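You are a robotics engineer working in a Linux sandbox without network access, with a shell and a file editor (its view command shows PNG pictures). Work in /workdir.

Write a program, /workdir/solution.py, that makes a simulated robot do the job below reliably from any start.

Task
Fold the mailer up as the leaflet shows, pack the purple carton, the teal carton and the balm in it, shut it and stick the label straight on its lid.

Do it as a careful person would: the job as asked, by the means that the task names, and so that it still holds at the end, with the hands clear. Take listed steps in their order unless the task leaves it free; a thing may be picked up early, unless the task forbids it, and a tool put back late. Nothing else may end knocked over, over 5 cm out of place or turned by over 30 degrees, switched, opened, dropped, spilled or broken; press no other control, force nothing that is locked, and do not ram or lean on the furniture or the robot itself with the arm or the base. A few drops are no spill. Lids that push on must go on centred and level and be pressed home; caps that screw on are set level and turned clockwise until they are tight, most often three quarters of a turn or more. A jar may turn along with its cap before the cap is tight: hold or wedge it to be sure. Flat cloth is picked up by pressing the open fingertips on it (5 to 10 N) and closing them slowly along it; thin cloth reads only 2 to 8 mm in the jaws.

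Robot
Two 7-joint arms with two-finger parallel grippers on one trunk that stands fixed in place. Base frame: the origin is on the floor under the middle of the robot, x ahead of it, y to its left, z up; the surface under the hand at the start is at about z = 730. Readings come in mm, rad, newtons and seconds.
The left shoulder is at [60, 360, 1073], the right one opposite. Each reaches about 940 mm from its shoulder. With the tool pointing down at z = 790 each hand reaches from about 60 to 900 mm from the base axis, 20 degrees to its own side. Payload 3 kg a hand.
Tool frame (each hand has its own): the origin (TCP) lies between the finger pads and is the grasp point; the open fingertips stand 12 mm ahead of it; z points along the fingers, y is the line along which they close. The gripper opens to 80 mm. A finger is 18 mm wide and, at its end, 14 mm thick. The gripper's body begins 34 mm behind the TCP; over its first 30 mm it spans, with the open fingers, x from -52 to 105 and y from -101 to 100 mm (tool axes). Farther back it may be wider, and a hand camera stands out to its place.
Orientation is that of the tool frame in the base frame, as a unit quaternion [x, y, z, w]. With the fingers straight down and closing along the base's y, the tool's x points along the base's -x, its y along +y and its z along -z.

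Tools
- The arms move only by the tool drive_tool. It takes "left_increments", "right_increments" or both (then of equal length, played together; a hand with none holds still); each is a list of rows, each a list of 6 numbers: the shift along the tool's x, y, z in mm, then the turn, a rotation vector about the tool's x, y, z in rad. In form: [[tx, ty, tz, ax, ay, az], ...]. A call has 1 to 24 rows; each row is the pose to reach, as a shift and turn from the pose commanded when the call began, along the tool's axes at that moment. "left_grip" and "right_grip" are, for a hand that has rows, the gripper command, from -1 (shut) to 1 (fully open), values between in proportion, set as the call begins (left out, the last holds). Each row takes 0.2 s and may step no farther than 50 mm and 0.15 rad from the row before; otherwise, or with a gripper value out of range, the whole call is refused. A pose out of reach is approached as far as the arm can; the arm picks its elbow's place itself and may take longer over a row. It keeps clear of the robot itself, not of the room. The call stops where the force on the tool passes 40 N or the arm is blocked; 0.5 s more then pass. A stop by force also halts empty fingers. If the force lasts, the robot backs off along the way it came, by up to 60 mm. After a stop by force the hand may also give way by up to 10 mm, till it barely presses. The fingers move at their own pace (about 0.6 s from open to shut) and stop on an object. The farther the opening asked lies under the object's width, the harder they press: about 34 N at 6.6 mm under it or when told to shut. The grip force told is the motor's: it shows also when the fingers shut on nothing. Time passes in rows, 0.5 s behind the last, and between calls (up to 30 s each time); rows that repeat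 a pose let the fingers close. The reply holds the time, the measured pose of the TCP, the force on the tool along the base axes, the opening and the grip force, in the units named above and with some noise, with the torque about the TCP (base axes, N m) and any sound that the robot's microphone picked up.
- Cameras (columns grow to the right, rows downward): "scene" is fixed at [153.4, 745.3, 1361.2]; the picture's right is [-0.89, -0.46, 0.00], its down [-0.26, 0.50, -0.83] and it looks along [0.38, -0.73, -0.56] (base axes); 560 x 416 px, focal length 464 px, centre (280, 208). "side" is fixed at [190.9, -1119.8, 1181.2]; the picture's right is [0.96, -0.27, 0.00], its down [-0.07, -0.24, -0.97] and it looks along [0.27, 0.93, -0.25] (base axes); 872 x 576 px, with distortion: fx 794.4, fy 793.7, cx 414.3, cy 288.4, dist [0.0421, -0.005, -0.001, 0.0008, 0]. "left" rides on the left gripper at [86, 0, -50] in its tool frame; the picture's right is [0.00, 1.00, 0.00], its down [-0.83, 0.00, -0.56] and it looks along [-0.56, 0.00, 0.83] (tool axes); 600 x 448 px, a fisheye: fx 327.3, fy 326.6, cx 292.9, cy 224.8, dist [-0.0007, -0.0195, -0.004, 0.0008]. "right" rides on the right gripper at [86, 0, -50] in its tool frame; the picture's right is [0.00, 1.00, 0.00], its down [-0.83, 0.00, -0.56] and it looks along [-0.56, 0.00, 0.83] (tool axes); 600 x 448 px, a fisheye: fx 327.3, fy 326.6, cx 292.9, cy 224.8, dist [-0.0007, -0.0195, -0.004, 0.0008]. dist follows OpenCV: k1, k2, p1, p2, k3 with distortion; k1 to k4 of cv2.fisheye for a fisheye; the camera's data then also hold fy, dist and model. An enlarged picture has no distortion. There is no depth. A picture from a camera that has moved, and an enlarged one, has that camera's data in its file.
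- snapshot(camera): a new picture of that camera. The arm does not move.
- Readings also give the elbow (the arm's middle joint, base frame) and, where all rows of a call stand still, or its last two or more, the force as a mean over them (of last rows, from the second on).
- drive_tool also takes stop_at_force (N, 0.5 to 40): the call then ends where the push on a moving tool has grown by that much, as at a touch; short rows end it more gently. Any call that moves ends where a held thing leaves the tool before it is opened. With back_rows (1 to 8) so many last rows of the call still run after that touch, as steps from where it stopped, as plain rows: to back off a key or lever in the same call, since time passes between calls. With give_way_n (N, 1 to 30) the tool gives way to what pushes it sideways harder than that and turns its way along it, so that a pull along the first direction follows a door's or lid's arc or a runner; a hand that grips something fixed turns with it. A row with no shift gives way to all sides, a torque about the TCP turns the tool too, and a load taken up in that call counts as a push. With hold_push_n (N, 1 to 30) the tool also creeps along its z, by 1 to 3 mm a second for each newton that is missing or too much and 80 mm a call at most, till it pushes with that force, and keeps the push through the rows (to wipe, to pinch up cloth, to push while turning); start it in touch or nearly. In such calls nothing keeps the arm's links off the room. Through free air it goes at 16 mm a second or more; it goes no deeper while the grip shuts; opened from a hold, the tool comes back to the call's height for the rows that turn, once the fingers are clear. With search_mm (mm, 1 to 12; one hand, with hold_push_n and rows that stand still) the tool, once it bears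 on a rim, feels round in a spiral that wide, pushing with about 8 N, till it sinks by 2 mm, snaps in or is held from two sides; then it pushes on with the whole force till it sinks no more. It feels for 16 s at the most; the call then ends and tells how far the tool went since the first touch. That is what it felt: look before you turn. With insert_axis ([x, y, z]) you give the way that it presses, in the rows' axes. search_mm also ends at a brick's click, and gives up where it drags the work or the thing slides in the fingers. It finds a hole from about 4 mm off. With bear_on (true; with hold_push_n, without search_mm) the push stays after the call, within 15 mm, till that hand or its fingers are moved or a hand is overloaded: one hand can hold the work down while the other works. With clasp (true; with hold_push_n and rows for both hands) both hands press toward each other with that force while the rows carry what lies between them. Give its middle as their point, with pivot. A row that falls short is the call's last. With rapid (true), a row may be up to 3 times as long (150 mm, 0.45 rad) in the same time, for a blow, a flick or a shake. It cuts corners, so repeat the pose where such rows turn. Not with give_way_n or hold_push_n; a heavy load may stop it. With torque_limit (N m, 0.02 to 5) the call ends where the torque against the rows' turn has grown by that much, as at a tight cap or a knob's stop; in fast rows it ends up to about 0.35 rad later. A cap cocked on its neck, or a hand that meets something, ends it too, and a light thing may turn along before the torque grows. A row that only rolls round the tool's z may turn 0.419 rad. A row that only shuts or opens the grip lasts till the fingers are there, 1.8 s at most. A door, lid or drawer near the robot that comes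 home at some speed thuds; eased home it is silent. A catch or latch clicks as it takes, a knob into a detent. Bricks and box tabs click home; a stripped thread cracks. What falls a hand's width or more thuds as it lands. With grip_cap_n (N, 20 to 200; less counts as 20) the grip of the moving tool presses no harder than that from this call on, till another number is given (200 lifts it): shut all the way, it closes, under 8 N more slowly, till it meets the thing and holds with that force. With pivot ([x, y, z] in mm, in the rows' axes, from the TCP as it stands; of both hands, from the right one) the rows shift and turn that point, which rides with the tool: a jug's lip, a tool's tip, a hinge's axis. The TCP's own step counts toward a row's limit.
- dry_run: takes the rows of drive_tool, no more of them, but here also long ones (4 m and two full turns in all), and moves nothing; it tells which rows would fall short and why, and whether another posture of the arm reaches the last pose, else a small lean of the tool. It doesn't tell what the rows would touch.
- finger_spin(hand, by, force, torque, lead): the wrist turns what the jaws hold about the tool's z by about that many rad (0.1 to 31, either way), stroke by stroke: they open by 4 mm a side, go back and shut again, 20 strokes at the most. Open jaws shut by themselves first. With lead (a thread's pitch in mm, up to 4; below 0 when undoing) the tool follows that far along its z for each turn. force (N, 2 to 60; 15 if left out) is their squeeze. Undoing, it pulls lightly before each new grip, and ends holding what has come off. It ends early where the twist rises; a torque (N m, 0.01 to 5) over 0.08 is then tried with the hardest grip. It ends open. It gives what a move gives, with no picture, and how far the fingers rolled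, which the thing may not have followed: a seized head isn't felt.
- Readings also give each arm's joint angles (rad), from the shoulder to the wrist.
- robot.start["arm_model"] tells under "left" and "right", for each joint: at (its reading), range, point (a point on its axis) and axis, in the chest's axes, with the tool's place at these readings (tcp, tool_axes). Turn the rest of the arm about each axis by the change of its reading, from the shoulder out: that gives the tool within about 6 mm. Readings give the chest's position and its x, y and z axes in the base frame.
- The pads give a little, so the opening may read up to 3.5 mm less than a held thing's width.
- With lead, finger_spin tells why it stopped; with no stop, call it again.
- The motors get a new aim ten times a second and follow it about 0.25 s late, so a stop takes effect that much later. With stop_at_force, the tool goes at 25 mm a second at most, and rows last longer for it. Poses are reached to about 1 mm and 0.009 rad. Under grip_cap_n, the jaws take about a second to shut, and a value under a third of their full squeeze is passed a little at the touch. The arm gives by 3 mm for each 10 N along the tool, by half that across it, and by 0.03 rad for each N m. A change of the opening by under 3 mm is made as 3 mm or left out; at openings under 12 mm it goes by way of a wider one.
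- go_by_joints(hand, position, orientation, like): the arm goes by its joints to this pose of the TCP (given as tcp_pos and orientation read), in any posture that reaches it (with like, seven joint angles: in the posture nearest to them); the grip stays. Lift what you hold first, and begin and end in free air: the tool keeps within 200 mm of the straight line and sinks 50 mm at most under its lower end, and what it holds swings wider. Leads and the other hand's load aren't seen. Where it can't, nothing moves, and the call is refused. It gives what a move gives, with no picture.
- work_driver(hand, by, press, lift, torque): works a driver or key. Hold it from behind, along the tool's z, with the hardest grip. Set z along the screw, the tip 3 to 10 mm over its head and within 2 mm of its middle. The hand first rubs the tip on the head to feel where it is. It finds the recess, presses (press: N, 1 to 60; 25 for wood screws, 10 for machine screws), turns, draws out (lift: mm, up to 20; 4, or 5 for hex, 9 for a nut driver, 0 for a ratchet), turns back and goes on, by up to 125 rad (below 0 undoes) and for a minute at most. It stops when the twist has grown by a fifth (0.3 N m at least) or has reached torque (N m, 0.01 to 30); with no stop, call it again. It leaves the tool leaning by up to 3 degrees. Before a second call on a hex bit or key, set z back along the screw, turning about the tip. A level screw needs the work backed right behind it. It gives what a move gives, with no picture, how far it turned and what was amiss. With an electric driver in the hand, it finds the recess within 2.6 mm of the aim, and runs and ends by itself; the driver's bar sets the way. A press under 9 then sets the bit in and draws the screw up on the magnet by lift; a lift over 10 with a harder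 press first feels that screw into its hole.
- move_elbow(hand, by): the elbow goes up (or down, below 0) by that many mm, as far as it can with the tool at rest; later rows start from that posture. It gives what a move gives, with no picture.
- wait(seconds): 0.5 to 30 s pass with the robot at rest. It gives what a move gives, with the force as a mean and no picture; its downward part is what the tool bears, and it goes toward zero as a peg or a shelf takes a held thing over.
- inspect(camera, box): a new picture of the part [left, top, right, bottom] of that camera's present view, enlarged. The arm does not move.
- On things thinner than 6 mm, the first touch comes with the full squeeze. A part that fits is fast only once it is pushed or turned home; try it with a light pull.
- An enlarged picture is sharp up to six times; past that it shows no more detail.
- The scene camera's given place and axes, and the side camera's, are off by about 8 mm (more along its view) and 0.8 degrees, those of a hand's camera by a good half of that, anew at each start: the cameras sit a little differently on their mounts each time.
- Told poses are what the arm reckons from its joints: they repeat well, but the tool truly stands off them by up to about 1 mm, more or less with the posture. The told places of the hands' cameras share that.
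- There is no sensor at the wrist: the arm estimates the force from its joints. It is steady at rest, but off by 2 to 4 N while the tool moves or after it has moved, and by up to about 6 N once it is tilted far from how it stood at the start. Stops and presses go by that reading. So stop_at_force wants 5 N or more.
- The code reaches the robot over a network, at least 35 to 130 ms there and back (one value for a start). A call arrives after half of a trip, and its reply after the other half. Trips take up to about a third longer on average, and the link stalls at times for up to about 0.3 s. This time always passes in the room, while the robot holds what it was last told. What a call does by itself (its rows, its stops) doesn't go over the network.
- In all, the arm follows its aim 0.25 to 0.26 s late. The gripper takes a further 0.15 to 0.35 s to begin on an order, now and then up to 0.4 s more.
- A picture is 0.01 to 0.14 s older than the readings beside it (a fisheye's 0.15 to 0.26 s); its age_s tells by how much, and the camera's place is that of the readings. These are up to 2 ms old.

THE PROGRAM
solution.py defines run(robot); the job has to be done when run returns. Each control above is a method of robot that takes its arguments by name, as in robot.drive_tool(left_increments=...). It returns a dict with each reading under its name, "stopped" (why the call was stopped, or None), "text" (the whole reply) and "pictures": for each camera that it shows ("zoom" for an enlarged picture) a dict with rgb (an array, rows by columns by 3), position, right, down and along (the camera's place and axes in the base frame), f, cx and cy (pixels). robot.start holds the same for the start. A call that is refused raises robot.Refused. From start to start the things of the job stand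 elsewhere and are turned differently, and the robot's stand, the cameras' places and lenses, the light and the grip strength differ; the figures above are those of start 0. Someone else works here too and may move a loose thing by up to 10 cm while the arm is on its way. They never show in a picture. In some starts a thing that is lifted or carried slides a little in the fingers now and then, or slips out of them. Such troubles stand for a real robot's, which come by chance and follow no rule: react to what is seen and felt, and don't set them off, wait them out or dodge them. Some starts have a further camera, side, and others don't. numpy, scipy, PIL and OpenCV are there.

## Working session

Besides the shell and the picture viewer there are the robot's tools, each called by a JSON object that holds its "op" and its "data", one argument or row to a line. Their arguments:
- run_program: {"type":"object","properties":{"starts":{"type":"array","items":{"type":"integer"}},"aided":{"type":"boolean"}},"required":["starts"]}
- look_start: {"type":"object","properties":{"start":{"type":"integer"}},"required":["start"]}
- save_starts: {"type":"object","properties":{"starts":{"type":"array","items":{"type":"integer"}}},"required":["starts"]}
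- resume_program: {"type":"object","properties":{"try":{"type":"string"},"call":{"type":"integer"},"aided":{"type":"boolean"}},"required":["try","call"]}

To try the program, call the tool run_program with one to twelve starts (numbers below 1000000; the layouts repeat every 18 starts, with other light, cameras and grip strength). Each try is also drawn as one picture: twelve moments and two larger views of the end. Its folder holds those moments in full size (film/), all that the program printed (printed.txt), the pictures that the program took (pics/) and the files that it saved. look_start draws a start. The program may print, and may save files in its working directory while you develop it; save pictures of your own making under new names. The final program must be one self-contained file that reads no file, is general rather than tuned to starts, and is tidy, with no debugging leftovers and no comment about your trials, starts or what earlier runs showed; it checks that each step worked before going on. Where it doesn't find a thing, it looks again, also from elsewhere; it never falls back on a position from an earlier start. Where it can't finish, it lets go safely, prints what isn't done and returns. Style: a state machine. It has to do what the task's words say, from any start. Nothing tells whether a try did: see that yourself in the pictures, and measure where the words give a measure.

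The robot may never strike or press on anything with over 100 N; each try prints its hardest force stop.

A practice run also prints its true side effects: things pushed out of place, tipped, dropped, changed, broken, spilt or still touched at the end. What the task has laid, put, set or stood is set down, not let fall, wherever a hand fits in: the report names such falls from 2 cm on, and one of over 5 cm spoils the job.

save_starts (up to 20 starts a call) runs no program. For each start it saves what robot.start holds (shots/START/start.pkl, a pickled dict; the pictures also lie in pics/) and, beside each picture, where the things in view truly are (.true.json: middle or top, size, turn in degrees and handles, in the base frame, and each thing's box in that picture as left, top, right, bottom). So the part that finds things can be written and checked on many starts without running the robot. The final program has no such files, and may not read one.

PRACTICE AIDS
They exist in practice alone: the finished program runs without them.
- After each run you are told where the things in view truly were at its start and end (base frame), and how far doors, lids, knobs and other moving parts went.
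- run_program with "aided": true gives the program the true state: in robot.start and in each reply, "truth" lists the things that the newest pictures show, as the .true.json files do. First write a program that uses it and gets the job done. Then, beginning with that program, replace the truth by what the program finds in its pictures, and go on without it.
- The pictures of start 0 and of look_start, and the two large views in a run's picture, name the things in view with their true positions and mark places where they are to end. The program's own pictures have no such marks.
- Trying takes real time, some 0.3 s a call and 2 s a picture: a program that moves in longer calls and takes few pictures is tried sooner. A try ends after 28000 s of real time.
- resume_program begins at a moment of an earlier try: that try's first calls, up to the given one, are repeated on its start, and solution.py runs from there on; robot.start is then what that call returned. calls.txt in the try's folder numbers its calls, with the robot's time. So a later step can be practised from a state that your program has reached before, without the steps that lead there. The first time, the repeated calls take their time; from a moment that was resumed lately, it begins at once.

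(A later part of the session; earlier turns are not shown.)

```bash
cd /workdir && cat src/g_job.py
```

```text
# ------------------------------------------------------------------------------------ the job

TRIES = 4


class Job:
    """The state machine. Each state does one step, checks it and names the state that follows."""

    def __init__(self, robot):
        self.robot, self.arms = robot, Arms(robot)
        self.mounts = {s: np.zeros(6) for s in HAND}
        self.mailer = self.room = None
        self.goods = make_goods()
        self.unsure = []  # lists of angles that creases may have had since they were last seen
        self.views = []

    def run(self, state=("survey",)):
        failures = 0
        while state:
            try:
                if failures:
                    self.recover()
                state, failures = self.step(state), 0
            except Trouble as trouble:
                failures += 1
                print(f"{state[0]}: {trouble}")
                if failures == TRIES:
                    self.give_up(state)
                    return

    def step(self, state):
        return getattr(self, state[0])(*state[1:])

    def release(self):
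        for s in sorted(HAND, key=lambda s: -self.arms.pose(s)[2, 3]):
            self.arms.aim[s] = self.arms.pose(s)
            if self.arms.aim[s][2, 3] < TABLE + 220:
                self.arms.grip(s, max(30, self.arms.width(s) + 8), grip_cap_n=200)
                clear = drawn_back(self.arms.aim[s], 50)
                self.arms.go(s, [clear, up(clear, max(20, TABLE + 220 - clear[2, 3]))], step=25)

    def recover(self):
        self.release()
        if self.room:
            self.observe()

    def give_up(self, state):
        try:
            self.release()
        except Trouble as trouble:
            print(f"The hands could not be drawn back: {trouble}")
        print(f"Not done: {state[0].replace('_', ' ')}, and the steps after it.")

    @staticmethod
    def require(condition, trouble):
        if not condition:
            raise Trouble(trouble)

    # ------------------------------------------------------------------------------ looking

    def pictures(self, sides=(LEFT, RIGHT)):
        self.arms.wait(0.5)
        hands = {s: (self.arms.pose(s), self.arms.width(s)) for s in HAND}
        return [View(self.robot.snapshot(camera=HAND[s])["pictures"][HAND[s]], s, hands, self.mounts) for s in sides]

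    def lookout(self, s, yaw=80, side=200, height=260):
        x, y = moved(self.mailer.pose, [40, 0, 0])[:2]
        return put(downward(-yaw * s), TIP, [np.clip(x, 450, 600), y + s * side, TABLE + height])

    def withdraw(self, **where):
        """Takes both hands up and apart, to where they look at the mailer from its sides."""
        arms = self.arms
        goals = {s: self.lookout(s, **where) for s in HAND}
        paths = {s: arms.over(s, goals[s])[::2] for s in HAND}
        for s in HAND:
            if arms.twisted(s):
                arms.go(s, paths[s][0])
                arms.swing(s, goals[s])
                paths[s] = [goals[s]]
            elif apart(arms.aim[s], goals[s])[1] > 2.4:
                halfway = between(paths[s][0], goals[s], 0.5)[:3, 3]
                paths[s].insert(1, frame(halfway, downward(-60 * s if arms.aim[s][0, 0] > 0.7 else 0)))
        arms.move(paths, 80)

    def stand_by(self, s):
        """Takes a hand out of the other's way."""
        aside = frame([480, 560 * s, TABLE + 320], downward(-50 * s))
        if apart(self.arms.aim[s], aside)[0] > 20:
            self.arms.go(s, self.arms.over(s, aside)[::2])

    def slack(self, mailer):
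        """How far each crease may be from its last known angle."""
        def lifted(name):
            return any(abs(mailer.angles[crease]) > 4 for crease in lineage(name))

        slack = {name: 6.0 if lifted(name) else 0.7 for name in mailer.angles}
        slack.update({name: 10.0 for choice in self.unsure for name in choice[0]})
        return slack

    def locate(self, views):
        """The best fit of the mailer to some views; where it is not as expected, it is searched for."""
        def refined(guess):
            guess = best_folds(views, guess, self.unsure)
            return Fit(views, guess, self.slack(guess))

        fit = refined(self.mailer)
        if fit.share < 0.8:
            fit = max(fit, refined(search_mailer(views, self.mailer)), key=lambda f: f.share)
        return fit

    def observe(self):
        """Finds the mailer and its folds anew, from further viewpoints if need be."""
        self.views = []
        for where in ({}, {"yaw": 40, "side": 170, "height": 330}, {"yaw": 110, "side": 240, "height": 240}):
            self.withdraw(**where)
            self.views = self.views[-2:] + self.pictures()
            fit = self.locate(self.views)
            if fit.share > 0.65 and fit.doubt < 1.5:
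                self.mailer, self.unsure = fit.mailer, []
                return
        raise Trouble("the mailer is not found")

    def confirm(self):
        """A last look before the hands touch the mailer: it must still lie where it was seen."""
        fit = Fit(self.pictures(), self.mailer, self.slack(self.mailer), reaches=(8, 5, 3, 2))
        shift = fit.mailer.place - self.mailer.place
        in_view = sum(fit.expected.values()) > 25
        self.require(not in_view or fit.share > 0.45 and np.hypot(*shift[:2]) < 5 and abs(shift[2]) < 3,
                     "the mailer has been moved")

    def hover(self, poses, width=None, **options):
        """Brings hands from above to poses near the mailer, and makes sure that it is still there."""
        self.arms.move({s: self.arms.over(s, pose) for s, pose in poses.items()}, width, **options)
        self.confirm()

    def pinch(self, s):
        self.arms.grip(s, 0)
        self.require(self.arms.width(s) < 14, "the fingers do not close on the board")

    def angle(self, *crease):
        return self.mailer.angles[crease if len(crease) > 1 else crease[0]]

    def expect(self, angles, *choices):
        self.mailer = self.mailer.copy(angles=angles)
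        self.unsure += choices

    # ------------------------------------------------------------------------------- states

    def survey(self):
        """Finds the blank, the table's edge and the label, and calibrates the hand cameras."""
        arms, views = self.arms, []
        for x, y, yaw, lean, z in ((400, 185, 0, 14, 360), (520, 200, 80, 0, 290)):
            arms.both(lambda s: frame([x, 90 + s * y, TABLE + z], downward(-yaw * s, lean)), 80)
            views += self.pictures()
        for s in HAND:
            self.mounts[s][:] = 0
        self.mailer = Fit(views, find_blank(views), calibrate=True).mailer
        x, y = moved(self.mailer.pose, [40, 0, 0])[:2]
        for dx, dy, yaw, z in ((-50, 150, 50, 180), (70, 210, 0, 290)):
            arms.both(lambda s: frame([max(440, x + dx), min(y, 220) + s * dy, TABLE + z], downward(-yaw * s)))
            views += self.pictures()
        fit = Fit(views, self.mailer, calibrate=True, reaches=(10, 7, 5, 3, 3, 2, 2))
        self.require(fit.share > 0.6, "the blank is not found")
        edge = find_table_edge(views)
        self.require(edge, "the table's edge is not found")
        label = find_label(views, Plan(edge - 50, 900, -500, 700, 4))
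        self.require(label is not None, "the label is not found")
        self.mailer, self.room = fit.mailer, Room(edge, label)
        self.room.update(views, self.mailer)
        return ("slide_to_edge",)

    def slide_to_edge(self):
        """Slides the blank square to the robot, with its front wall over the table's edge."""
        edge = self.room.edge
        for _ in range(10):
            goal = self.room.best_place("front", x_range=(edge + 80, edge + 110))
            x, y, yaw = self.mailer.place
            overhang = edge - moved(self.mailer.pose, [-LID_HINGE, -42, 0])[0]
            if abs(wrap(yaw)) < 4 and 9 < overhang < 50 and abs(x - goal[0]) < 25 and abs(y - goal[1]) < 20:
                return ("fold_front",)
            self.drag(self.room.route(self.mailer.place, goal)[1:6])
            self.observe()
            self.room.update(self.views, self.mailer)
        raise Trouble("the blank does not follow the fingers")

    def drag(self, places):
        arms, start = self.arms, self.mailer.place
        across = spin((0, 0, 1), -start[2] - wrap(places[-1][2] - start[2]) / 2)

        def hand(s, place, z):
            return on_table(*place) @ frame([30, 0, 0], across) @ put(downward(-90 * s), TIP, [0, s * 130, z])

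        self.hover({s: hand(s, start, 90) for s in HAND}, 40)
        arms.both(lambda s: hand(s, start, 10))
        arms.both(lambda s: hand(s, start, -1), step=3)
        arms.both(lambda s: [hand(s, place, -1) for place in places], step=8, turn=0.03)
        self.mailer = self.mailer.copy(places[-1])
        arms.both(lambda s: hand(s, places[-1], 60))

    def fold_front(self):
        """One hand holds the blank down; a finger of the other lifts the front wall and overbends it."""
        if self.angle("front") > 76:
            return ("make_room", "lid", "fold_wings")
        if self.angle("front") < 12 and moved(self.mailer.pose, [-LID_HINGE, -42, 0])[0] > self.room.edge - 6:
            return ("slide_to_edge",)
        arms, box, gap, start = self.arms, self.mailer.pose, 56, max(0, self.angle("front") - 5)
        hold = box @ put(downward(-90, -2, 22), [9, 0, 12], [92, 55, 4])

        def lift(a, bite=0.0):
            depth, radius = (7, 62.5 - bite) if a <= 78 else (0, np.interp(a, [78, 110], [55.5, 46]))
            place = [-HALF_DEPTH - radius * cos(a) - 1.5 * sin(a), -42, 1.5 + radius * sin(a) - 1.5 * cos(a)]
            return box @ put(downward(90, -12, -15), [0, gap / 2, 12 - depth], place)

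        self.hover({LEFT: up(hold, 80), RIGHT: up(lift(start, -8), 80)}, {LEFT: 80, RIGHT: gap})
        arms.move({LEFT: up(hold, 8), RIGHT: up(lift(start, -8), 20)})
        arms.press(LEFT, hold, 8)
        self.expect({"front": 85}, sweep_of("front", 0, 100))
        arms.go(RIGHT, [lift(start, bite) for bite in (-8, 0, 3)], step=8)
        angles = [a for a in (5, 10, 15, 20, 30, 40, 50, 60, 70, 78, 90, 100, 110, 120, 130, 152) if a > start]
        arms.go(RIGHT, [lift(a, np.interp(a, [15, 45], [3, 0])) for a in angles], step=8)
        arms.wait(6)
        arms.go(RIGHT, [lift(a) for a in (137, 122, 107, 92)] + [lift(70, -6)], step=14)
        arms.both(lambda s: up(arms.aim[s], 90))
        self.observe()
        self.require(self.angle("front") > 76, "the front wall does not stand")
        return ("make_room", "lid", "fold_wings")

    def make_room(self, part, *then):
        """Slides the mailer by its front wall to where the next part of the job has room."""
        arms = self.arms
        for _ in range(3):
            start, goal = self.mailer.place, self.room.best_place(part)
            if np.abs(start[:2] - goal[:2]).max() < 9 and abs(wrap(start[2] - goal[2])) < 3:
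                break
            pinch = front_pinch(RIGHT, -32, self.angle("front"), z=40)
            self.hover({RIGHT: up(self.mailer.pose @ pinch, 70)}, 44, grip_cap_n=200)
            arms.go(RIGHT, self.mailer.pose @ pinch, step=15)
            self.pinch(RIGHT)
            arms.go(RIGHT, on_table(*goal) @ pinch, step=10, turn=0.04)
            self.mailer = self.mailer.copy(goal)
            arms.let_go(RIGHT)
            self.observe()
            self.room.update(self.views, self.mailer)
        return then

    def fold_wings(self):
        """Both hands squeeze the lid's wings up by their edges, then push them over."""
        arms, box, u, length, gap = self.arms, self.mailer.pose, 198, 54, 60

        def least():
            return min(self.angle("wing", s) for s in HAND)

        def edge(s, a, bite):
            place = [u, s * (WING_HINGE + (length - bite) * cos(a) + 1.5 * sin(a)), (length - bite) * sin(a) + 0.5]
            return box @ put(downward(0, 0, s * 4), [0, s * gap / 2, 12], place)

        def push(s, a, radius, lower=12.0):
            place = [u, s * (WING_HINGE + radius * cos(a) + 1.5 * sin(a)), max(1, 1.5 + radius * sin(a) - 1.5 * cos(a) - lower)]
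            return box @ put(downward(-90 * s, 0, s * max(0, a - 90) * 0.2), [-9, 0, 12], place)

        if least() > 80:
            return ("fold_back",)
        if least() < 6:
            self.hover({s: up(edge(s, 0, -6), 60) for s in HAND}, gap)
            arms.both(lambda s: up(edge(s, 0, -6), 6))
            self.expect({("wing", s): 10 for s in HAND}, *(sweep_of(("wing", s), 0, 30) for s in HAND))
            arms.both(lambda s: [edge(s, 0, -6), edge(s, 0, 6.5)], step=4)
            arms.both(lambda s: [edge(s, a, 6.5) for a in (8, 16, 24, 31)], step=5)
            arms.both(lambda s: [edge(s, 20, 1), edge(s, 12, -8), up(edge(s, 12, -8), 35)], step=12)
            self.observe()
            self.require(least() >= 6, "a wing does not rise")
            box = self.mailer.pose
        self.hover({s: up(push(s, 0, length + 6), 60) for s in HAND}, 0)
        arms.both(lambda s: up(push(s, 0, length + 6), 8))
        arms.both(lambda s: push(s, 0, length + 6), step=4)
        self.expect({("wing", s): 96 for s in HAND}, *(sweep_of(("wing", s), 0, 120, 12) for s in HAND))
        arms.both(lambda s: [push(s, a, length - bite) for a, bite in ((5, 1), (15, 2), (30, 2), (45, 1), (60, 0), (75, 0))]
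                  + [push(s, a, 42, 0) for a in (90, 100, 110, 120, 130, 140, 150, 158, 162, 165, 167, 169)], step=8)
        arms.wait(2)
        arms.both(lambda s: [push(s, a, 42, 0) for a in (160, 140, 120, 100, 80)] + [up(push(s, 80, 42, 0), 40)], step=16)
        self.observe()
        self.require(least() > 80, "a wing does not stand")
        return ("fold_back",)

    def fold_back(self):
        """One hand holds the base down; the other carries the lid over it by a wing, which creases the back wall."""
        if self.angle("back") > 58:
            return ("make_room", "sides", "fold_ears", RIGHT)
        arms, box = self.arms, self.mailer.pose
        start, slope = self.angle("back"), self.angle("back") + self.angle("lid")
        hold = box @ put(downward(0, -6), [9, 0, 12], [-27, -42, 3])

        def wing(back, lid_slope=0.0):
            return box @ lid_frame(back, lid_slope) @ put(downward(0, 24), TIP, [LID_HINGE + 52, WING_HINGE, 23])

        self.hover({LEFT: up(wing(start, slope), 80), RIGHT: up(hold, 100)}, {LEFT: 40, RIGHT: 80})
        arms.move({LEFT: wing(start, slope), RIGHT: up(hold, 10)}, step=15)
        self.pinch(LEFT)
        arms.press(RIGHT, hold, 10)
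        self.expect({"back": 72, "lid": -88, ("wing", LEFT): 90},
                    [{"back": a, "lid": s - a} for a in range(0, 91, 9) for s in (0, -10, -18) if s * -4 <= a])
        arms.go(LEFT, [wing(a) for a in (8, 16, 24, 32, 40, 50, 65, 80, 100, 115, 128, 140, 150) if a > start], step=8)
        arms.wait(7)
        arms.go(LEFT, [wing(a) for a in (130, 110, 90)], step=10)
        arms.let_go(LEFT)
        arms.go(RIGHT, up(hold, 110))
< truncated lines 308-346 >
...wall + 3), step=15)
        self.pinch(s)
        self.expect({("ear", s, end): 81}, sweep_of(("ear", s, end), -9, 90, 15))
        arms.go(s, [ear(a) for a in np.linspace(start, 140, 9)], turn=0.13)
        arms.wait(5)
        arms.go(s, [ear(a) for a in np.linspace(140, 84, 4)])
        arms.let_go(s, 24)

    def crease_side(self, s):
        """Rolls the box over a side's crease by its front wall, so that the side flap stays lifted."""
        if self.angle("outer", s) < 22:
            arms, box = self.arms, self.mailer.pose
            pinch = front_pinch(LEFT, -s * 45, self.angle("front") + 1, z=17)

            def rolled(a):
                return box @ up(about((-s, 0, 0), (0, s * HALF_WIDTH, CARD / 2), a) @ pinch, -2 * min(1, a / 20))

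            self.stand_by(RIGHT)
            self.hover({LEFT: up(rolled(0), 90)}, 40)
            arms.go(LEFT, up(rolled(0), 12), step=20)
            arms.go(LEFT, rolled(0), step=6)
            self.pinch(LEFT)
            self.expect({("outer", s): 39}, sweep_of(("outer", s), 0, 60))
            arms.go(LEFT, [rolled(a) for a in range(8, 81, 8)], step=14)
            arms.wait(6)
            arms.go(LEFT, [rolled(a) for a in range(72, -1, -8)], step=22)
            arms.let_go(LEFT, rise=65)
            self.observe()
            self.require(self.angle("outer", s) >= 22, "a side flap stays flat")
        return ("crease_side", LEFT) if s == RIGHT else ("make_room", "sides", "roll_side", RIGHT)

    def roll_side(self, s):
        """Stands a side wall up, rolls its inner half over the ears and presses its tabs home."""
        if not self.locked(s):
            arms, box, helper = self.arms, self.mailer.pose, -s
            back, slope = self.angle("back"), self.angle("back") + self.angle("lid")

            def finger(outer, fold, distance, gap, lean, with_back):
                v, z = side_point(outer, fold, distance)
                return box @ put(downward(0, 0, s * lean), [0, -s * (gap / 2 + FINGER * with_back), 12], [0, s * v, z])

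            def wing(a):
                return box @ lid_frame(a, slope + a - back) @ put(downward(0, 22), TIP, [LID_HINGE + 54, helper * WING_HINGE, 22])

            hold = box @ front_pinch(helper, helper * 66, 89, 8, 38)
            start = finger(min(30, self.angle("outer", s) - 6), 0, 64, 0, 0, 1)
            self.hover({helper: up(hold, 70), s: up(start, 80)}, {helper: 44, s: 0}, grip_cap_n=200)
            arms.move({helper: hold, s: start}, step=15)
            self.pinch(helper)
            arms.go(helper, up(hold, -2))
            self.expect(side_shapes(s)[-1] | {"back": 88, "front": 88, ("ear", s, FRONT): 90, ("ear", s, BACK): 90}, side_shapes(s))
            arms.go(s, [finger(*p, 1) for p in ((39, 0, 50, 0, 0), (55, 2, 50, 0, 4), (70, 6, 51, 0, 8), (85, 12, 52, 0, 12))], step=8)
            arms.go(s, [finger(87, fold, 52, 64, 15, 1) for fold in (30, 45, 60)], 64, step=6)
            if back < 83:
                arms.let_go(helper, rise=75)
                arms.go(helper, up(wing(back), 70), 40)
                arms.go(helper, wing(back), step=15)
                self.pinch(helper)
                arms.go(helper, wing(91), step=8)
            arms.go(s, [finger(outer, fold, 39, 64, 15, 0) for outer, fold in ((87, 78), (87, 92), (88, 105))], step=5)
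            for fold, distance, gap, lean in ((120, 40, 50, 12), (135, 41, 41, 9), (150, 41, 33, 6), (165, 40, 23, 2)):
                arms.go(s, [finger(89, fold, distance, gap, lean, 0)] * 2, gap, step=6)
                if fold == 135 and back >= 83:
                    self.step_aside(helper)
            self.seat(s, held=back < 83)
            self.observe()
            self.require(self.locked(s), "a side wall is not locked")
        return ("roll_side", LEFT) if s == RIGHT else ("make_room", "shutting", "pack", 0)

    def locked(self, s):
        return self.angle("outer", s) > 82 and self.angle("top", s) + self.angle("inner", s) > 160

    def step_aside(self, s, width=30):
        self.arms.grip(s, width)
        clear, axes = drawn_back(self.arms.aim[s], 42), self.mailer.pose[:3, :3]
        self.arms.go(s, [frame(axes @ shift) @ clear for shift in ((0, 0, 0), (0, s * 60, 15), (0, s * 170, 110))])

    def seat(self, s, held):
        """Squeezes a rolled wall flat and pushes it down till its tabs click into their slots."""
        arms, box = self.arms, self.mailer.pose

        def wall(z, rock=0):
            return box @ put(downward(0, rock), TIP, [0, s * 94.7, z])

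        arms.go(s, [wall(z) for z in (24, 24, 25, 26)], 0)
        for _ in range(5):
            if arms.width(s) < 10.5:
                break
            arms.go(s, [wall(26, rock) for rock in (4, -4, 0)], turn=0.05)
        arms.go(s, [wall(24)] * 2, grip_cap_n=20)
        for _ in range(3):
            rocking = [arms.aim[s] @ about((0, 1, 0), TIP, a) for a in (0, 0, 0, 0, 0, 0, 2, 4, 2, 0, -2, -4, -2, 0)]
            arms.go(s, rocking, hold_push_n=26)
            arms.aim[s] = arms.pose(s)
            if "click" in arms.last["text"]:
                break
        arms.go(s, wall(22), step=5, grip_cap_n=200)
        if held:
            self.step_aside(-s)
        arms.grip(s, 26)
        arms.go(s, wall(100))

    def find_good(self, good):
        """Looks for one of the goods beside the mailer, from further viewpoints if need be."""
        plan, views = Plan(self.room.edge, 950, -480, 350, 3), []
        y = self.mailer.place[1] - 310
        for x, yaw in ((640, 0), (680, 120), (560, -50)):
            self.arms.go(RIGHT, self.arms.over(RIGHT, frame([x, y, TABLE + 290], downward(yaw))), 80)
            views += self.pictures([RIGHT])
            if good.find(views, plan, self.mailer):
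                return
        raise Trouble(f"the {good.name} is not found")

    def packed(self, good):
        x, y = self.mailer.place[:2]
        if not good.find(self.pictures([RIGHT]), Plan(x - 120, x + 120, y - 140, y + 140, 3), foot=TABLE + CARD):
            return False
        u, v = moved(inv(self.mailer.pose), [*good.place[:2], TABLE])[:2]
        return abs(u) < 35 and abs(v) < 80

    def pack(self, number):
        """Sets one of the goods down in its berth in the box."""
        arms, good = self.arms, self.goods[number]
        self.stand_by(LEFT)
        self.find_good(good)
        for _ in range(3):
            seen = good.place
            yaw = (seen[2] + 60) % 180 - 60
            grasp = put(downward(yaw), TIP, [*seen[:2], good.foot + good.size[2] - 11])
            arms.go(RIGHT, arms.over(RIGHT, up(grasp, 100), TABLE + 170), 42, grip_cap_n=20)
            around = Plan(seen[0] - 130, seen[0] + 130, seen[1] - 130, seen[1] + 130, 3)
            self.require(good.find(self.pictures([RIGHT]), around, self.mailer), f"the {good.name} is gone")
            if np.hypot(*(good.place - seen)[:2]) < 8:
                break
        yaw += (good.place[2] - yaw + 90) % 180 - 90
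        grasp = put(downward(yaw), TIP, [*good.place[:2], good.foot + good.size[2] - 11])
        arms.go(RIGHT, up(grasp, 25))
        arms.go(RIGHT, grasp, step=10)
        arms.grip(RIGHT, 0)
        self.require(abs(arms.width(RIGHT) - good.size[1]) < 6, f"the {good.name} is not in the fingers")
        berth = self.mailer.pose @ put(downward(0), TIP, [3, good.berth, 24.5])
        arms.go(RIGHT, arms.over(RIGHT, up(berth, 90), TABLE + 150), step=30)
        self.require(arms.width(RIGHT) > 15, f"the {good.name} has slipped out")
        arms.go(RIGHT, up(berth, 30), step=25)
        arms.go(RIGHT, berth, step=10)
        arms.grip(RIGHT, 33)
        arms.go(RIGHT, [up(berth, 30), up(berth, 170)])
        arms.grip(RIGHT, 80)
        self.require(self.packed(good), f"the {good.name} is not in the box")
        return ("pack", number + 1) if number + 1 < len(self.goods) else ("crease_tuck",)

    def opening(self):
        return 180 - self.angle("back") - self.angle("lid")

    def hold_box(self, other, width):
        """The right hand pinches the right side wall while the left comes to a pose."""
        arms, hold = self.arms, self.mailer.pose @ put(downward(0, -20), TIP, [-38, -94.7, 40])
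        self.hover({RIGHT: drawn_back(hold, 80), LEFT: other}, {RIGHT: 30, LEFT: width}, grip_cap_n=200)
        arms.go(RIGHT, hold, step=15)
        self.pinch(RIGHT)
        arms.go(RIGHT, up(hold, -2))

    def crease_tuck(self):
        """Lifts the lid by its tuck flap, pinches the flap and bends it over."""
        self.observe()
        if self.angle("tuck") > 50:
            return ("shut_lid",)
        arms, box, gap, v = self.arms, self.mailer.pose, 56, 40

        def far(point, lean):
            return box @ lid_finger(point, v, gap / 2, lean)

        def ramp(opening, lean):
            return far(on_tuck(opening, 0, 56) - 15 * lid_way(90 + lean), lean)

        def pinch(opening, fold):
            return box @ lid_finger(on_tuck(opening, fold, 35, 0), v, 0, opening - fold - 90)

        self.hold_box(far((250, 170), 10), gap)
        arms.go(LEFT, far((250, 100), 25))
        self.expect({"tuck": 71, "lid": -73}, sweep_of("lid", -100, -40), sweep_of("tuck", 0, 90, 15))
        arms.go(LEFT, [far((248, 45), 28), ramp(183, 28), ramp(170, 30), ramp(160, 34), ramp(150, 38), pinch(131, 0)], step=12)
        self.pinch(LEFT)
        arms.go(LEFT, [pinch(*p) for p in ((138, 15), (146, 32), (154, 50), (162, 70))], step=12, turn=0.1)
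        self.step_aside(RIGHT, 26)
        arms.go(LEFT, [pinch(*p) for p in ((168, 90), (173, 108), (176, 126))], step=12, turn=0.1)
        arms.wait(3)
        arms.go(LEFT, [pinch(168, 100), pinch(160, 75)], step=12)
        arms.grip(LEFT, 30)
        arms.go(LEFT, drawn_back(arms.aim[LEFT], 50))
        self.observe()
        self.require(self.angle("tuck") > 50, "the tuck flap is not creased")
        return ("shut_lid",)

    def shut_lid(self):
        """Brings the lid over by its tuck flap, steers the flap behind the front wall and presses the lid home."""
        if self.opening() < 6:
            return ("take_label",)
        arms, box = self.arms, self.mailer.pose

        def behind(opening, fold, v=40.0):
            return box @ lid_finger(on_tuck(opening, fold, 44), v, -20 - FINGER)

        def hooked(opening, fold, v, gap=40):
            return box @ lid_finger(on_tuck(opening, fold, 31), v, -gap / 2)

        def astride(opening, fold, on_flap, on_top):
            flap, top = on_tuck(opening, fold, on_flap), on_lid(opening, on_top)
            slope = math.degrees(math.atan2(*(top - flap)[::-1]))
            return box @ lid_finger((flap + top) / 2, 32, 0, -slope), np.linalg.norm(top - flap)

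        def pressing(opening, gap):
            return box @ lid_finger(on_lid(opening, 62), 32, gap / 2)

        self.hold_box(up(behind(170, 55), 60), 40)
        arms.go(LEFT, behind(170, 55), step=15)
        self.expect({"lid": 90, "back": 90, "tuck": 89}, sweep_of("lid", -90, 90))
        arms.go(LEFT, [behind(*p) for p in ((168, 72), (165, 85), (160, 94), (153, 102), (145, 102), (130, 102), (115, 102), (103, 102))]
                + [hooked(101, 102, 40), hooked(90, 102, 40)], step=10)
        self.step_aside(RIGHT, 26)
        arms.go(LEFT, [hooked(*p) for p in ((85, 101, 40), (78, 96, 37), (70, 90, 34), (62, 86, 32))], step=10)
        stop = box @ put(spin((1, 0, 0), 12) @ downward(180, 42), [-9, 0, 12], [64, -32, 40])
        beside = [frame(box[:3, :3] @ shift) @ stop for shift in ((25, -190, 90), (25, -60, 35), (13, 0, 2))]
        arms.go(RIGHT, [box @ frame([50, -280, 210], downward(70)), box @ frame([110, -270, 190], downward(130))] + beside, 80)
        arms.go(RIGHT, stop, step=5)
        arms.go(LEFT, [hooked(60, 96, 32, 44), hooked(55, 104, 32, 44)], 44, step=10)
        for shape in ((50, 110, 34, 38), (40, 116, 34, 48), (33, 118, 34, 55), (26, 118, 32, 60), (19, 114, 29, 62)):
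            pose, gap = astride(*shape)
            arms.go(LEFT, pose, gap, step=5)
        arms.go(LEFT, pressing(17, gap + 14), gap + 14, step=5)
        arms.go(LEFT, [pressing(a, 80) for a in (17, 16, 14, 10, 5, 0, -2, -4)], 80, step=4)
        arms.wait(3)
        arms.go(LEFT, pressing(3, 80), step=2)
        arms.go(LEFT, up(arms.aim[LEFT], 120))
        arms.go(RIGHT, beside[::-1] + [box @ frame([110, -270, 220], downward(130))])
        self.observe()
        self.require(self.opening() < 6, "the lid does not stay shut")
        return ("take_label",)

    def take_label(self):
        """Pinches the label's free end and peels it off the feeder."""
        arms = self.arms
        self.stand_by(RIGHT)
        for _ in range(3):
            seen = self.room.label
            arms.go(LEFT, arms.over(LEFT, put(downward(seen[2] - 90), TIP, [seen[0] + 30, seen[1] + 30, TABLE + 210])), 40)
            found = find_label(self.pictures([LEFT]), Plan(seen[0] - 200, seen[0] + 200, seen[1] - 200, seen[1] + 200, 3))
            self.require(found is not None, "the label is not found")
            self.room.label = found
            if np.hypot(*(found - seen)[:2]) < 25:
                break
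        grasp = on_table(*self.room.label, TABLE + LABEL_HEIGHT) @ put(downward(-90, -45), TIP, [-31, 0, 0])
        arms.go(LEFT, [up(drawn_back(grasp, 40), 50), drawn_back(grasp, 40)])
        arms.go(LEFT, grasp, step=10)
        arms.grip(LEFT, 0, grip_cap_n=20)
        arms.go(LEFT, up(grasp, 70), step=5)
        return ("stick_label",)

    def stick_label(self):
        """Lays the label on the lid from its far end on, pins it, draws the fingers out and presses it down."""
        arms, box, (u, v) = self.arms, self.mailer.pose, LABEL_BERTH

        def laying(back, height):
            return box @ put(downward(-90, -45), TIP, [u + 48 - back, v + 2, LID_TOP - 0.5 + height])

        arms.go(LEFT, [up(arms.aim[LEFT], 40), laying(49, 120), laying(49, 70)])
        arms.go(LEFT, [laying(*p) for p in ((49, 58), (53, 53), (61, 44), (67, 33), (71, 22), (73, 12))], step=5)
        lean = downward(180, 38, -15)
        pin = box @ put(lean, lowest_corner(lean), [u + 26, v, LID_TOP])
        beside = [frame(box[:3, :3] @ shift) @ pin for shift in ((60, -120, 90), (20, -20, 30))]
        arms.go(RIGHT, [box @ frame([120, -330, 240], downward(80))] + beside + [up(pin, 8)], 0)
        arms.go(RIGHT, up(pin, -4), step=3)
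        arms.go(LEFT, [laying(73, 12), laying(70, 15), laying(67.5, 17.5)], 16)
        arms.go(LEFT, laying(100, 17.5), step=3)
        arms.go(LEFT, [laying(115, 50), laying(100, 150)], step=20)
        arms.swing(LEFT, self.lookout(LEFT, side=280, height=300))
        arms.go(RIGHT, up(pin, 40))
        for along in (34, 16, -2, -20, -37):
            touch = box @ put(downward(180), TIP, [u + along, v, LID_TOP - 0.5])
            arms.go(RIGHT, [up(touch, 20), up(touch, 8)], 18, step=20)
            arms.go(RIGHT, [up(touch, -4)] * 2, step=4)
            arms.go(RIGHT, up(touch, 20))
        self.observe()
        return None


def run(robot):
    Job(robot).run()
```

```bash
cd /workdir && sed -n 305,350p src/g_job.py; cat src/d_room.py src/e_arms.py src/f_poses.py
```

```text
        arms.go(LEFT, [wing(a) for a in (130, 110, 90)], step=10)
        arms.let_go(LEFT)
        arms.go(RIGHT, up(hold, 110))
        self.observe()
        self.require(self.angle("back") > 58, "the back wall does not stand")
        return ("make_room", "sides", "fold_ears", RIGHT)

    def fold_ears(self, s):
        """One hand holds the far side flap down while the other twists both ears of a side in."""
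        def standing_out():
            return [end for end in (FRONT, BACK) if self.angle("ear", s, end) < 60]

        if standing_out():
            arms = self.arms
            hold = self.mailer.pose @ put(downward(90 * s, 0, s * 15), [-9, 0, 12], [0, -s * 195, CARD])
            self.hover({-s: up(hold, 90)}, 80)
            arms.go(-s, up(hold, 12))
            arms.press(-s, hold, 8)
            for end in standing_out():
                self.twist_ear(s, end)
            arms.go(-s, up(hold, 110))
            self.observe()
            self.require(not standing_out(), "an ear still stands out")
        return ("fold_ears", LEFT) if s == RIGHT else ("crease_side", RIGHT)

    def twist_ear(self, s, end):
        arms, box, wall, now = self.arms, self.mailer.pose, self.angle(WALL[end]), self.angle("ear", s, end)
        yaw, lean, least = {(LEFT, BACK): (-90, 12, -15), (RIGHT, BACK): (90, 12, -15),
                            (LEFT, FRONT): (90, 0, 14), (RIGHT, FRONT): (90, 0, -4)}[s, end]
        start = max(now, least)

        def ear(turn, wall_angle=87.0):
            swing = about((0, 0, s * end), (end * HALF_DEPTH, s * EAR_HINGE, 0), turn)
            return box @ wall_frame(end, wall_angle) @ swing @ put(
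                downward(yaw, 0, s * lean), TIP, [end * HALF_DEPTH, s * (EAR_HINGE + 34), 40])

        above = up(ear(start, wall + 3), 75)
        path = arms.over(s, above, TABLE + 150)
        if apart(path[0], above)[1] > 2.4:
            path.insert(1, frame(between(path[0], path[1], 0.5)[:3, 3], downward(0)))
        arms.go(s, path, 60)
        arms.go(s, ear(start, wall + 3), step=15)
        self.pinch(s)
        self.expect({("ear", s, end): 81}, sweep_of(("ear", s, end), -9, 90, 15))
        arms.go(s, [ear(a) for a in np.linspace(start, 140, 9)], turn=0.13)
        arms.wait(5)

# ---------------------------------------------------------------------------- finding work space

SHELF = 185.0  # what overhangs the table must end before the robot's own shelf
BLANK = [panel.outline for panel in PANELS.values()]

# For each part of the job: the table that it needs, what the hands sweep at a low height, and
# where the arms reach it best.
SPACE = {
    "front": (BLANK, [rectangle(-130, 190, -170, 190)], (470, 135)),
    "lid": (BLANK, [rectangle(95, 300, -190, 190), rectangle(180, 220, -268, 268)], (470, 125)),
    "sides": ([rectangle(-63, 63, -232, 232), rectangle(-63, 252, -92, 92)],
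              [rectangle(-105, 105, -248, 248), rectangle(100, 190, -180, 180)], (478, 125)),
    "shutting": ([rectangle(-65, 240, -100, 100), rectangle(240, 290, 0, 80)],
                 [rectangle(-195, 240, -130, 100), rectangle(60, 235, -230, -100)], (460, 115)),
}


class Room:
    """A map of what stands around the mailer."""

    def __init__(self, edge, label):
        self.edge, self.label = edge, label
        self.plan = Plan(60, 1100, -450, 750, 5)
        self.mat = np.zeros(self.plan.shape, bool)
        self.things = self.tall_things = None

    def update(self, views, mailer):
        """Free is where the mat has been seen, where the mailer lies, and before the table's edge."""
        plan, x = self.plan, self.plan.points[..., 0]
        green, seen = plan.tally(views, TABLE, lambda view: view.chroma < GREEN)
        pink, _ = plan.tally(views, TABLE, lambda view: view.chroma > 2 * PINK)
        self.mat |= green >= np.clip(seen - 1, 1, 2)
        under = plan.paint([moved(pose, at_height(PANELS[name].outline, 0)) for name, pose in mailer.frames().items()])
        under = cv2.dilate(under, np.ones((3, 3), np.uint8)) > 0
        taken = ~(self.mat | under | (x < self.edge + 25))
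        taken = cv2.morphologyEx(taken.astype(np.uint8), cv2.MORPH_OPEN, np.ones((4, 4), np.uint8))
        cloth = cv2.morphologyEx(taken * (pink > 0.6 * seen), cv2.MORPH_OPEN, np.ones((7, 7), np.uint8))
        for contour in cv2.findContours(cloth, cv2.RETR_EXTERNAL, cv2.CHAIN_APPROX_SIMPLE)[0]:
            cv2.fillConvexPoly(cloth, cv2.convexHull(contour), 1)
        feeder = plan.paint([moved(on_table(*self.label), at_height(FEEDER, 0))])
        self.things = self.nearness(taken | cloth | feeder | (x < SHELF))
        self.tall_things = self.nearness(feeder | cv2.erode(cloth, np.ones((9, 9), np.uint8)))

    def nearness(self, taken):
        gap, depth = (cv2.distanceTransform(mask, cv2.DIST_L2, 5) * self.plan.cell for mask in (1 - taken, taken))
        return np.exp(-gap / 8) + np.minimum(depth, 50) / 5

    def crowding(self, shape, yaw):
        """For each place of a shape, how much it comes near or into other things."""
        return self.plan.sweep(self.things, self.plan.stamp(shape, yaw), outside=10)

    def cheapest(self, cost, yaw):
        return np.array([*self.plan.points[np.unravel_index(cost.argmin(), cost.shape)], yaw])

    def best_place(self, part, x_range=(0, np.inf)):
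        """A place, square to the robot, with room for a part of the job and near to where the arms work best."""
        table, hands, wish = SPACE[part]
        x, y = np.moveaxis(self.plan.points, 2, 0)
        cost = self.crowding(table, 0) + self.plan.sweep(self.tall_things, self.plan.stamp(hands, 0))
        cost += ((x - wish[0]) / 8) ** 2 + ((y - wish[1]) / 22) ** 2
        cost[(x < x_range[0]) | (x > x_range[1])] = np.inf
        return self.cheapest(cost, 0.0)

    def route(self, start, goal):
        """Places that take the flat blank to a goal: first into the clear, then turning bit by bit."""
        turn = wrap(goal[2] - start[2])
        steps = math.ceil(abs(turn) / 9)
        places = [np.array([*start[:2], goal[2] - turn])]
        for k in range(steps if steps > 1 else 0):
            yaw = goal[2] - turn * (1 - k / steps)
            here = places[-1]
            swung = here[:2] + 50 * (heading(here[2]) - heading(yaw))
            cost = self.crowding(BLANK, yaw) + 0.5 * np.linalg.norm(self.plan.points - swung, axis=2)
            cost += 0.3 * np.linalg.norm(self.plan.points - goal[:2], axis=2)
            places.append(self.cheapest(cost, yaw))
        return places + [goal]


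# ------------------------------------------------------------------------------------- moving


class Trouble(Exception):
    """A step did not go as planned."""


class Arms:
    """Drives the hands through poses given in the base frame."""

    def __init__(self, robot):
        self.robot, self.last = robot, robot.start
        self.aim = {s: self.pose(s) for s in HAND}

    def pose(self, s):
        turn = Rotation.from_quat(self.last[HAND[s] + "_orientation"]).as_matrix()
        return frame(self.last[HAND[s] + "_tcp_pos"], turn)

    def width(self, s):
        return self.last[HAND[s] + "_gripper_width"]

    def force(self, s):
        return np.array(self.last[HAND[s] + "_ft_force"])

    def call(self, tool, **arguments):
        try:
            self.last = getattr(self.robot, tool)(**arguments)
        except self.robot.Refused as refusal:
            raise Trouble(f"{tool} was refused: {refusal}") from None

    def wait(self, seconds):
        self.call("wait", seconds=seconds)

    def rows(self, paths, step, turn):
        """Cuts the hands' paths into equally many short steps."""
        paths = {s: [path] if isinstance(path, np.ndarray) else list(path) for s, path in paths.items()}
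        rows, previous = [], {s: self.aim[s] for s in paths}
        for k in range(max(map(len, paths.values()))):
            goal = {s: path[min(k, len(path) - 1)] for s, path in paths.items()}
            gaps = [apart(previous[s], goal[s]) for s in paths]
            n = max(1, *(math.ceil(max(distance / step, angle / turn)) for distance, angle in gaps))
            rows += [{s: between(previous[s], goal[s], i / n) for s in paths} for i in range(1, n + 1)]
            previous = goal
        return rows

    def drive(self, rows, widths, options):
        arguments = dict(options)
        for s in rows[0]:
            changes = [inv(self.aim[s]) @ row[s] for row in rows]
            arguments[HAND[s] + "_increments"] = [[*map(float, c[:3, 3]), *map(float, rotvec(c[:3, :3]))] for c in changes]
            if widths.get(s) is not None:
                arguments[HAND[s] + "_grip"] = float(np.clip(widths[s] / 40 - 1, -1, 1))
        self.call("drive_tool", **arguments)
        self.aim.update(rows[-1])

    def move(self, paths, width=None, step=40, turn=0.14, retries=2, **options):
        """Runs one pose or a list of poses for each hand named. An overload is tried again slowly."""
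        widths = width if isinstance(width, dict) else dict.fromkeys(paths, width)
        rows = self.rows(paths, step, turn)
        while rows:
            before, batch = dict(self.aim), rows[:24]
            self.drive(batch, widths, options)
            text = self.last["text"]
            if "out of reach" in text:
                self.aim.update({s: self.pose(s) for s in paths if apart(self.aim[s], self.pose(s))[0] > 12})
                raise Trouble("a pose is out of reach")
            if not self.last["stopped"]:
                rows = rows[24:]
                continue
            overload = "force on the tool passed" in text
            self.aim.update({s: self.pose(s) for s in (HAND if overload else paths)})
            if "hold_push_n" in options or "stop_at_force" in options:
                return
            row = re.search(r"row (\d+)", text)
            if not overload or not retries or not row:
                raise Trouble(f"the arm was stopped: {self.last['stopped']}")
            retries -= 1
            for s in HAND:
                if s not in paths and apart(before[s], self.aim[s])[0] > 2:
                    self.move({s: before[s]}, step=4, retries=0)
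            done = int(row.group(1))
            self.move(batch[done - 1], widths, step=3, turn=0.05, retries=0, **options)
            rows = rows[done:]

    def go(self, s, path, width=None, **options):
        self.move({s: path}, width, **options)

    def both(self, path_of, width=None, **options):
        self.move({s: path_of(s) for s in HAND}, width, **options)

    def grip(self, s, width, **options):
        self.go(s, self.aim[s], width, **options)

    def press(self, s, touch, depth):
        """Presses the fingertips down, from the pose at which they just touch."""
        inward = np.array([60, 360 * s]) - touch[:2, 3]
        self.go(s, up(touch, 6))
        self.go(s, [touch, frame([*(0.3 * depth * inward / np.linalg.norm(inward)), -depth]) @ touch], step=3)

    def let_go(self, s, width=30, rise=45):
        self.grip(s, width)
        clear = drawn_back(self.aim[s], 35)
        self.go(s, [clear, up(clear, rise)])

    def over(self, s, pose, height=TABLE + 200):
        """A path to a pose that keeps above the work on its way."""
        def lifted(p):
            return up(p, max(0, height - p[2, 3]))

        return [lifted(self.aim[s]), lifted(pose), pose]

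    def swing(self, s, pose):
        """Goes to a pose by the joints, into the arm's upright posture."""
        self.call("go_by_joints", hand=HAND[s], position=[*map(float, pose[:3, 3])], like=[0, 0, 0, 2.2, 0, 1, 0],
                  orientation=[*map(float, Rotation.from_matrix(pose[:3, :3]).as_quat())])
        self.aim[s] = pose if apart(pose, self.pose(s))[0] < 5 else self.pose(s)

    def twisted(self, s):
        joints = self.last[HAND[s] + "_joint angles"]
        return max(abs(joints[0]), abs(joints[2])) > 1.2


# ---------------------------------------------------------------- poses in the mailer's frame

LID_AXIS = np.array([63.0, 64.0])  # (u, z) of the lid's crease once the box stands
LID_TOP = 64.0
LABEL_BERTH = (0.0, -19.0)


def wall_frame(end, angle):
    """Carries what is planned on an upright front or back wall to that wall at an angle."""
    return about((0, end, 0), (end * HALF_DEPTH, 0, CARD / 2), 90 - angle)


def front_pinch(s, v, angle, lean=0.0, z=36.0):
    return wall_frame(FRONT, angle) @ put(downward(-90 * s, 0, s * lean), TIP, [-HALF_DEPTH, v, z])


def lid_frame(back, slope):
    """Carries the flat lid to where it is with the back wall at an angle and itself at a slope."""
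    return about((0, -1, 0), (HALF_DEPTH, 0, CARD / 2), back) @ about((0, -1, 0), (LID_HINGE, 0, CARD / 2), slope - back)


def side_point(outer, fold, distance):
    """(|v|, z) on the outside of the inner side wall, with the double crease folded by `fold`."""
    return ((HALF_WIDTH, CARD / 2) + 62.6 * heading(outer) + 7 * heading(outer + fold / 2)
            + distance * heading(outer + fold) + CARD / 2 * heading(outer + fold - 90))


def lid_way(opening):
    """(u, z) direction of the lid, opened by this angle."""
    return np.array([-cos(opening), sin(opening)])


def on_lid(opening, back_from_tuck):
    """(u, z) on the outside of the lid."""
    return LID_AXIS + (120 - back_from_tuck) * lid_way(opening) + CARD / 2 * lid_way(opening + 90)


def on_tuck(opening, fold, distance, outside=CARD / 2):
    """(u, z) on the tuck flap."""
    return LID_AXIS + 120 * lid_way(opening) + distance * lid_way(opening - fold) + outside * lid_way(opening - fold + 90)


def lid_finger(point, v, offset, lean=0.0):
    """The left hand, closing along u, with the tip of a finger `offset` from its middle at (u, z)."""
    return put(downward(-90, lean), [0, offset, 12], [point[0], v, point[1]])


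def lowest_corner(turn):
    """The point of the shut fingertips that touches a level surface first."""
    corners = np.array([(x, y, 12) for x in (-9, 9) for y in (-FINGER, FINGER)])
    heights = corners @ turn[2]
    return corners[heights < heights.min() + 0.1].mean(0)


def sweep_of(crease, low, high, step=10):
    return [{crease: float(angle)} for angle in np.arange(low, high + 1, step)]


def side_shapes(s):
    """What a side wall may look like: flat, leaning, half rolled or locked."""
    shapes = [(outer, 0, 0) for outer in range(0, 81, 10)]
    shapes += [(outer, fold / 2, fold / 2) for outer in (50, 65, 80) for fold in (30, 60, 90, 120)] + [(90, 85, 95)]
    return [dict(zip((("outer", s), ("top", s), ("inner", s)), shape)) for shape in shapes]
```

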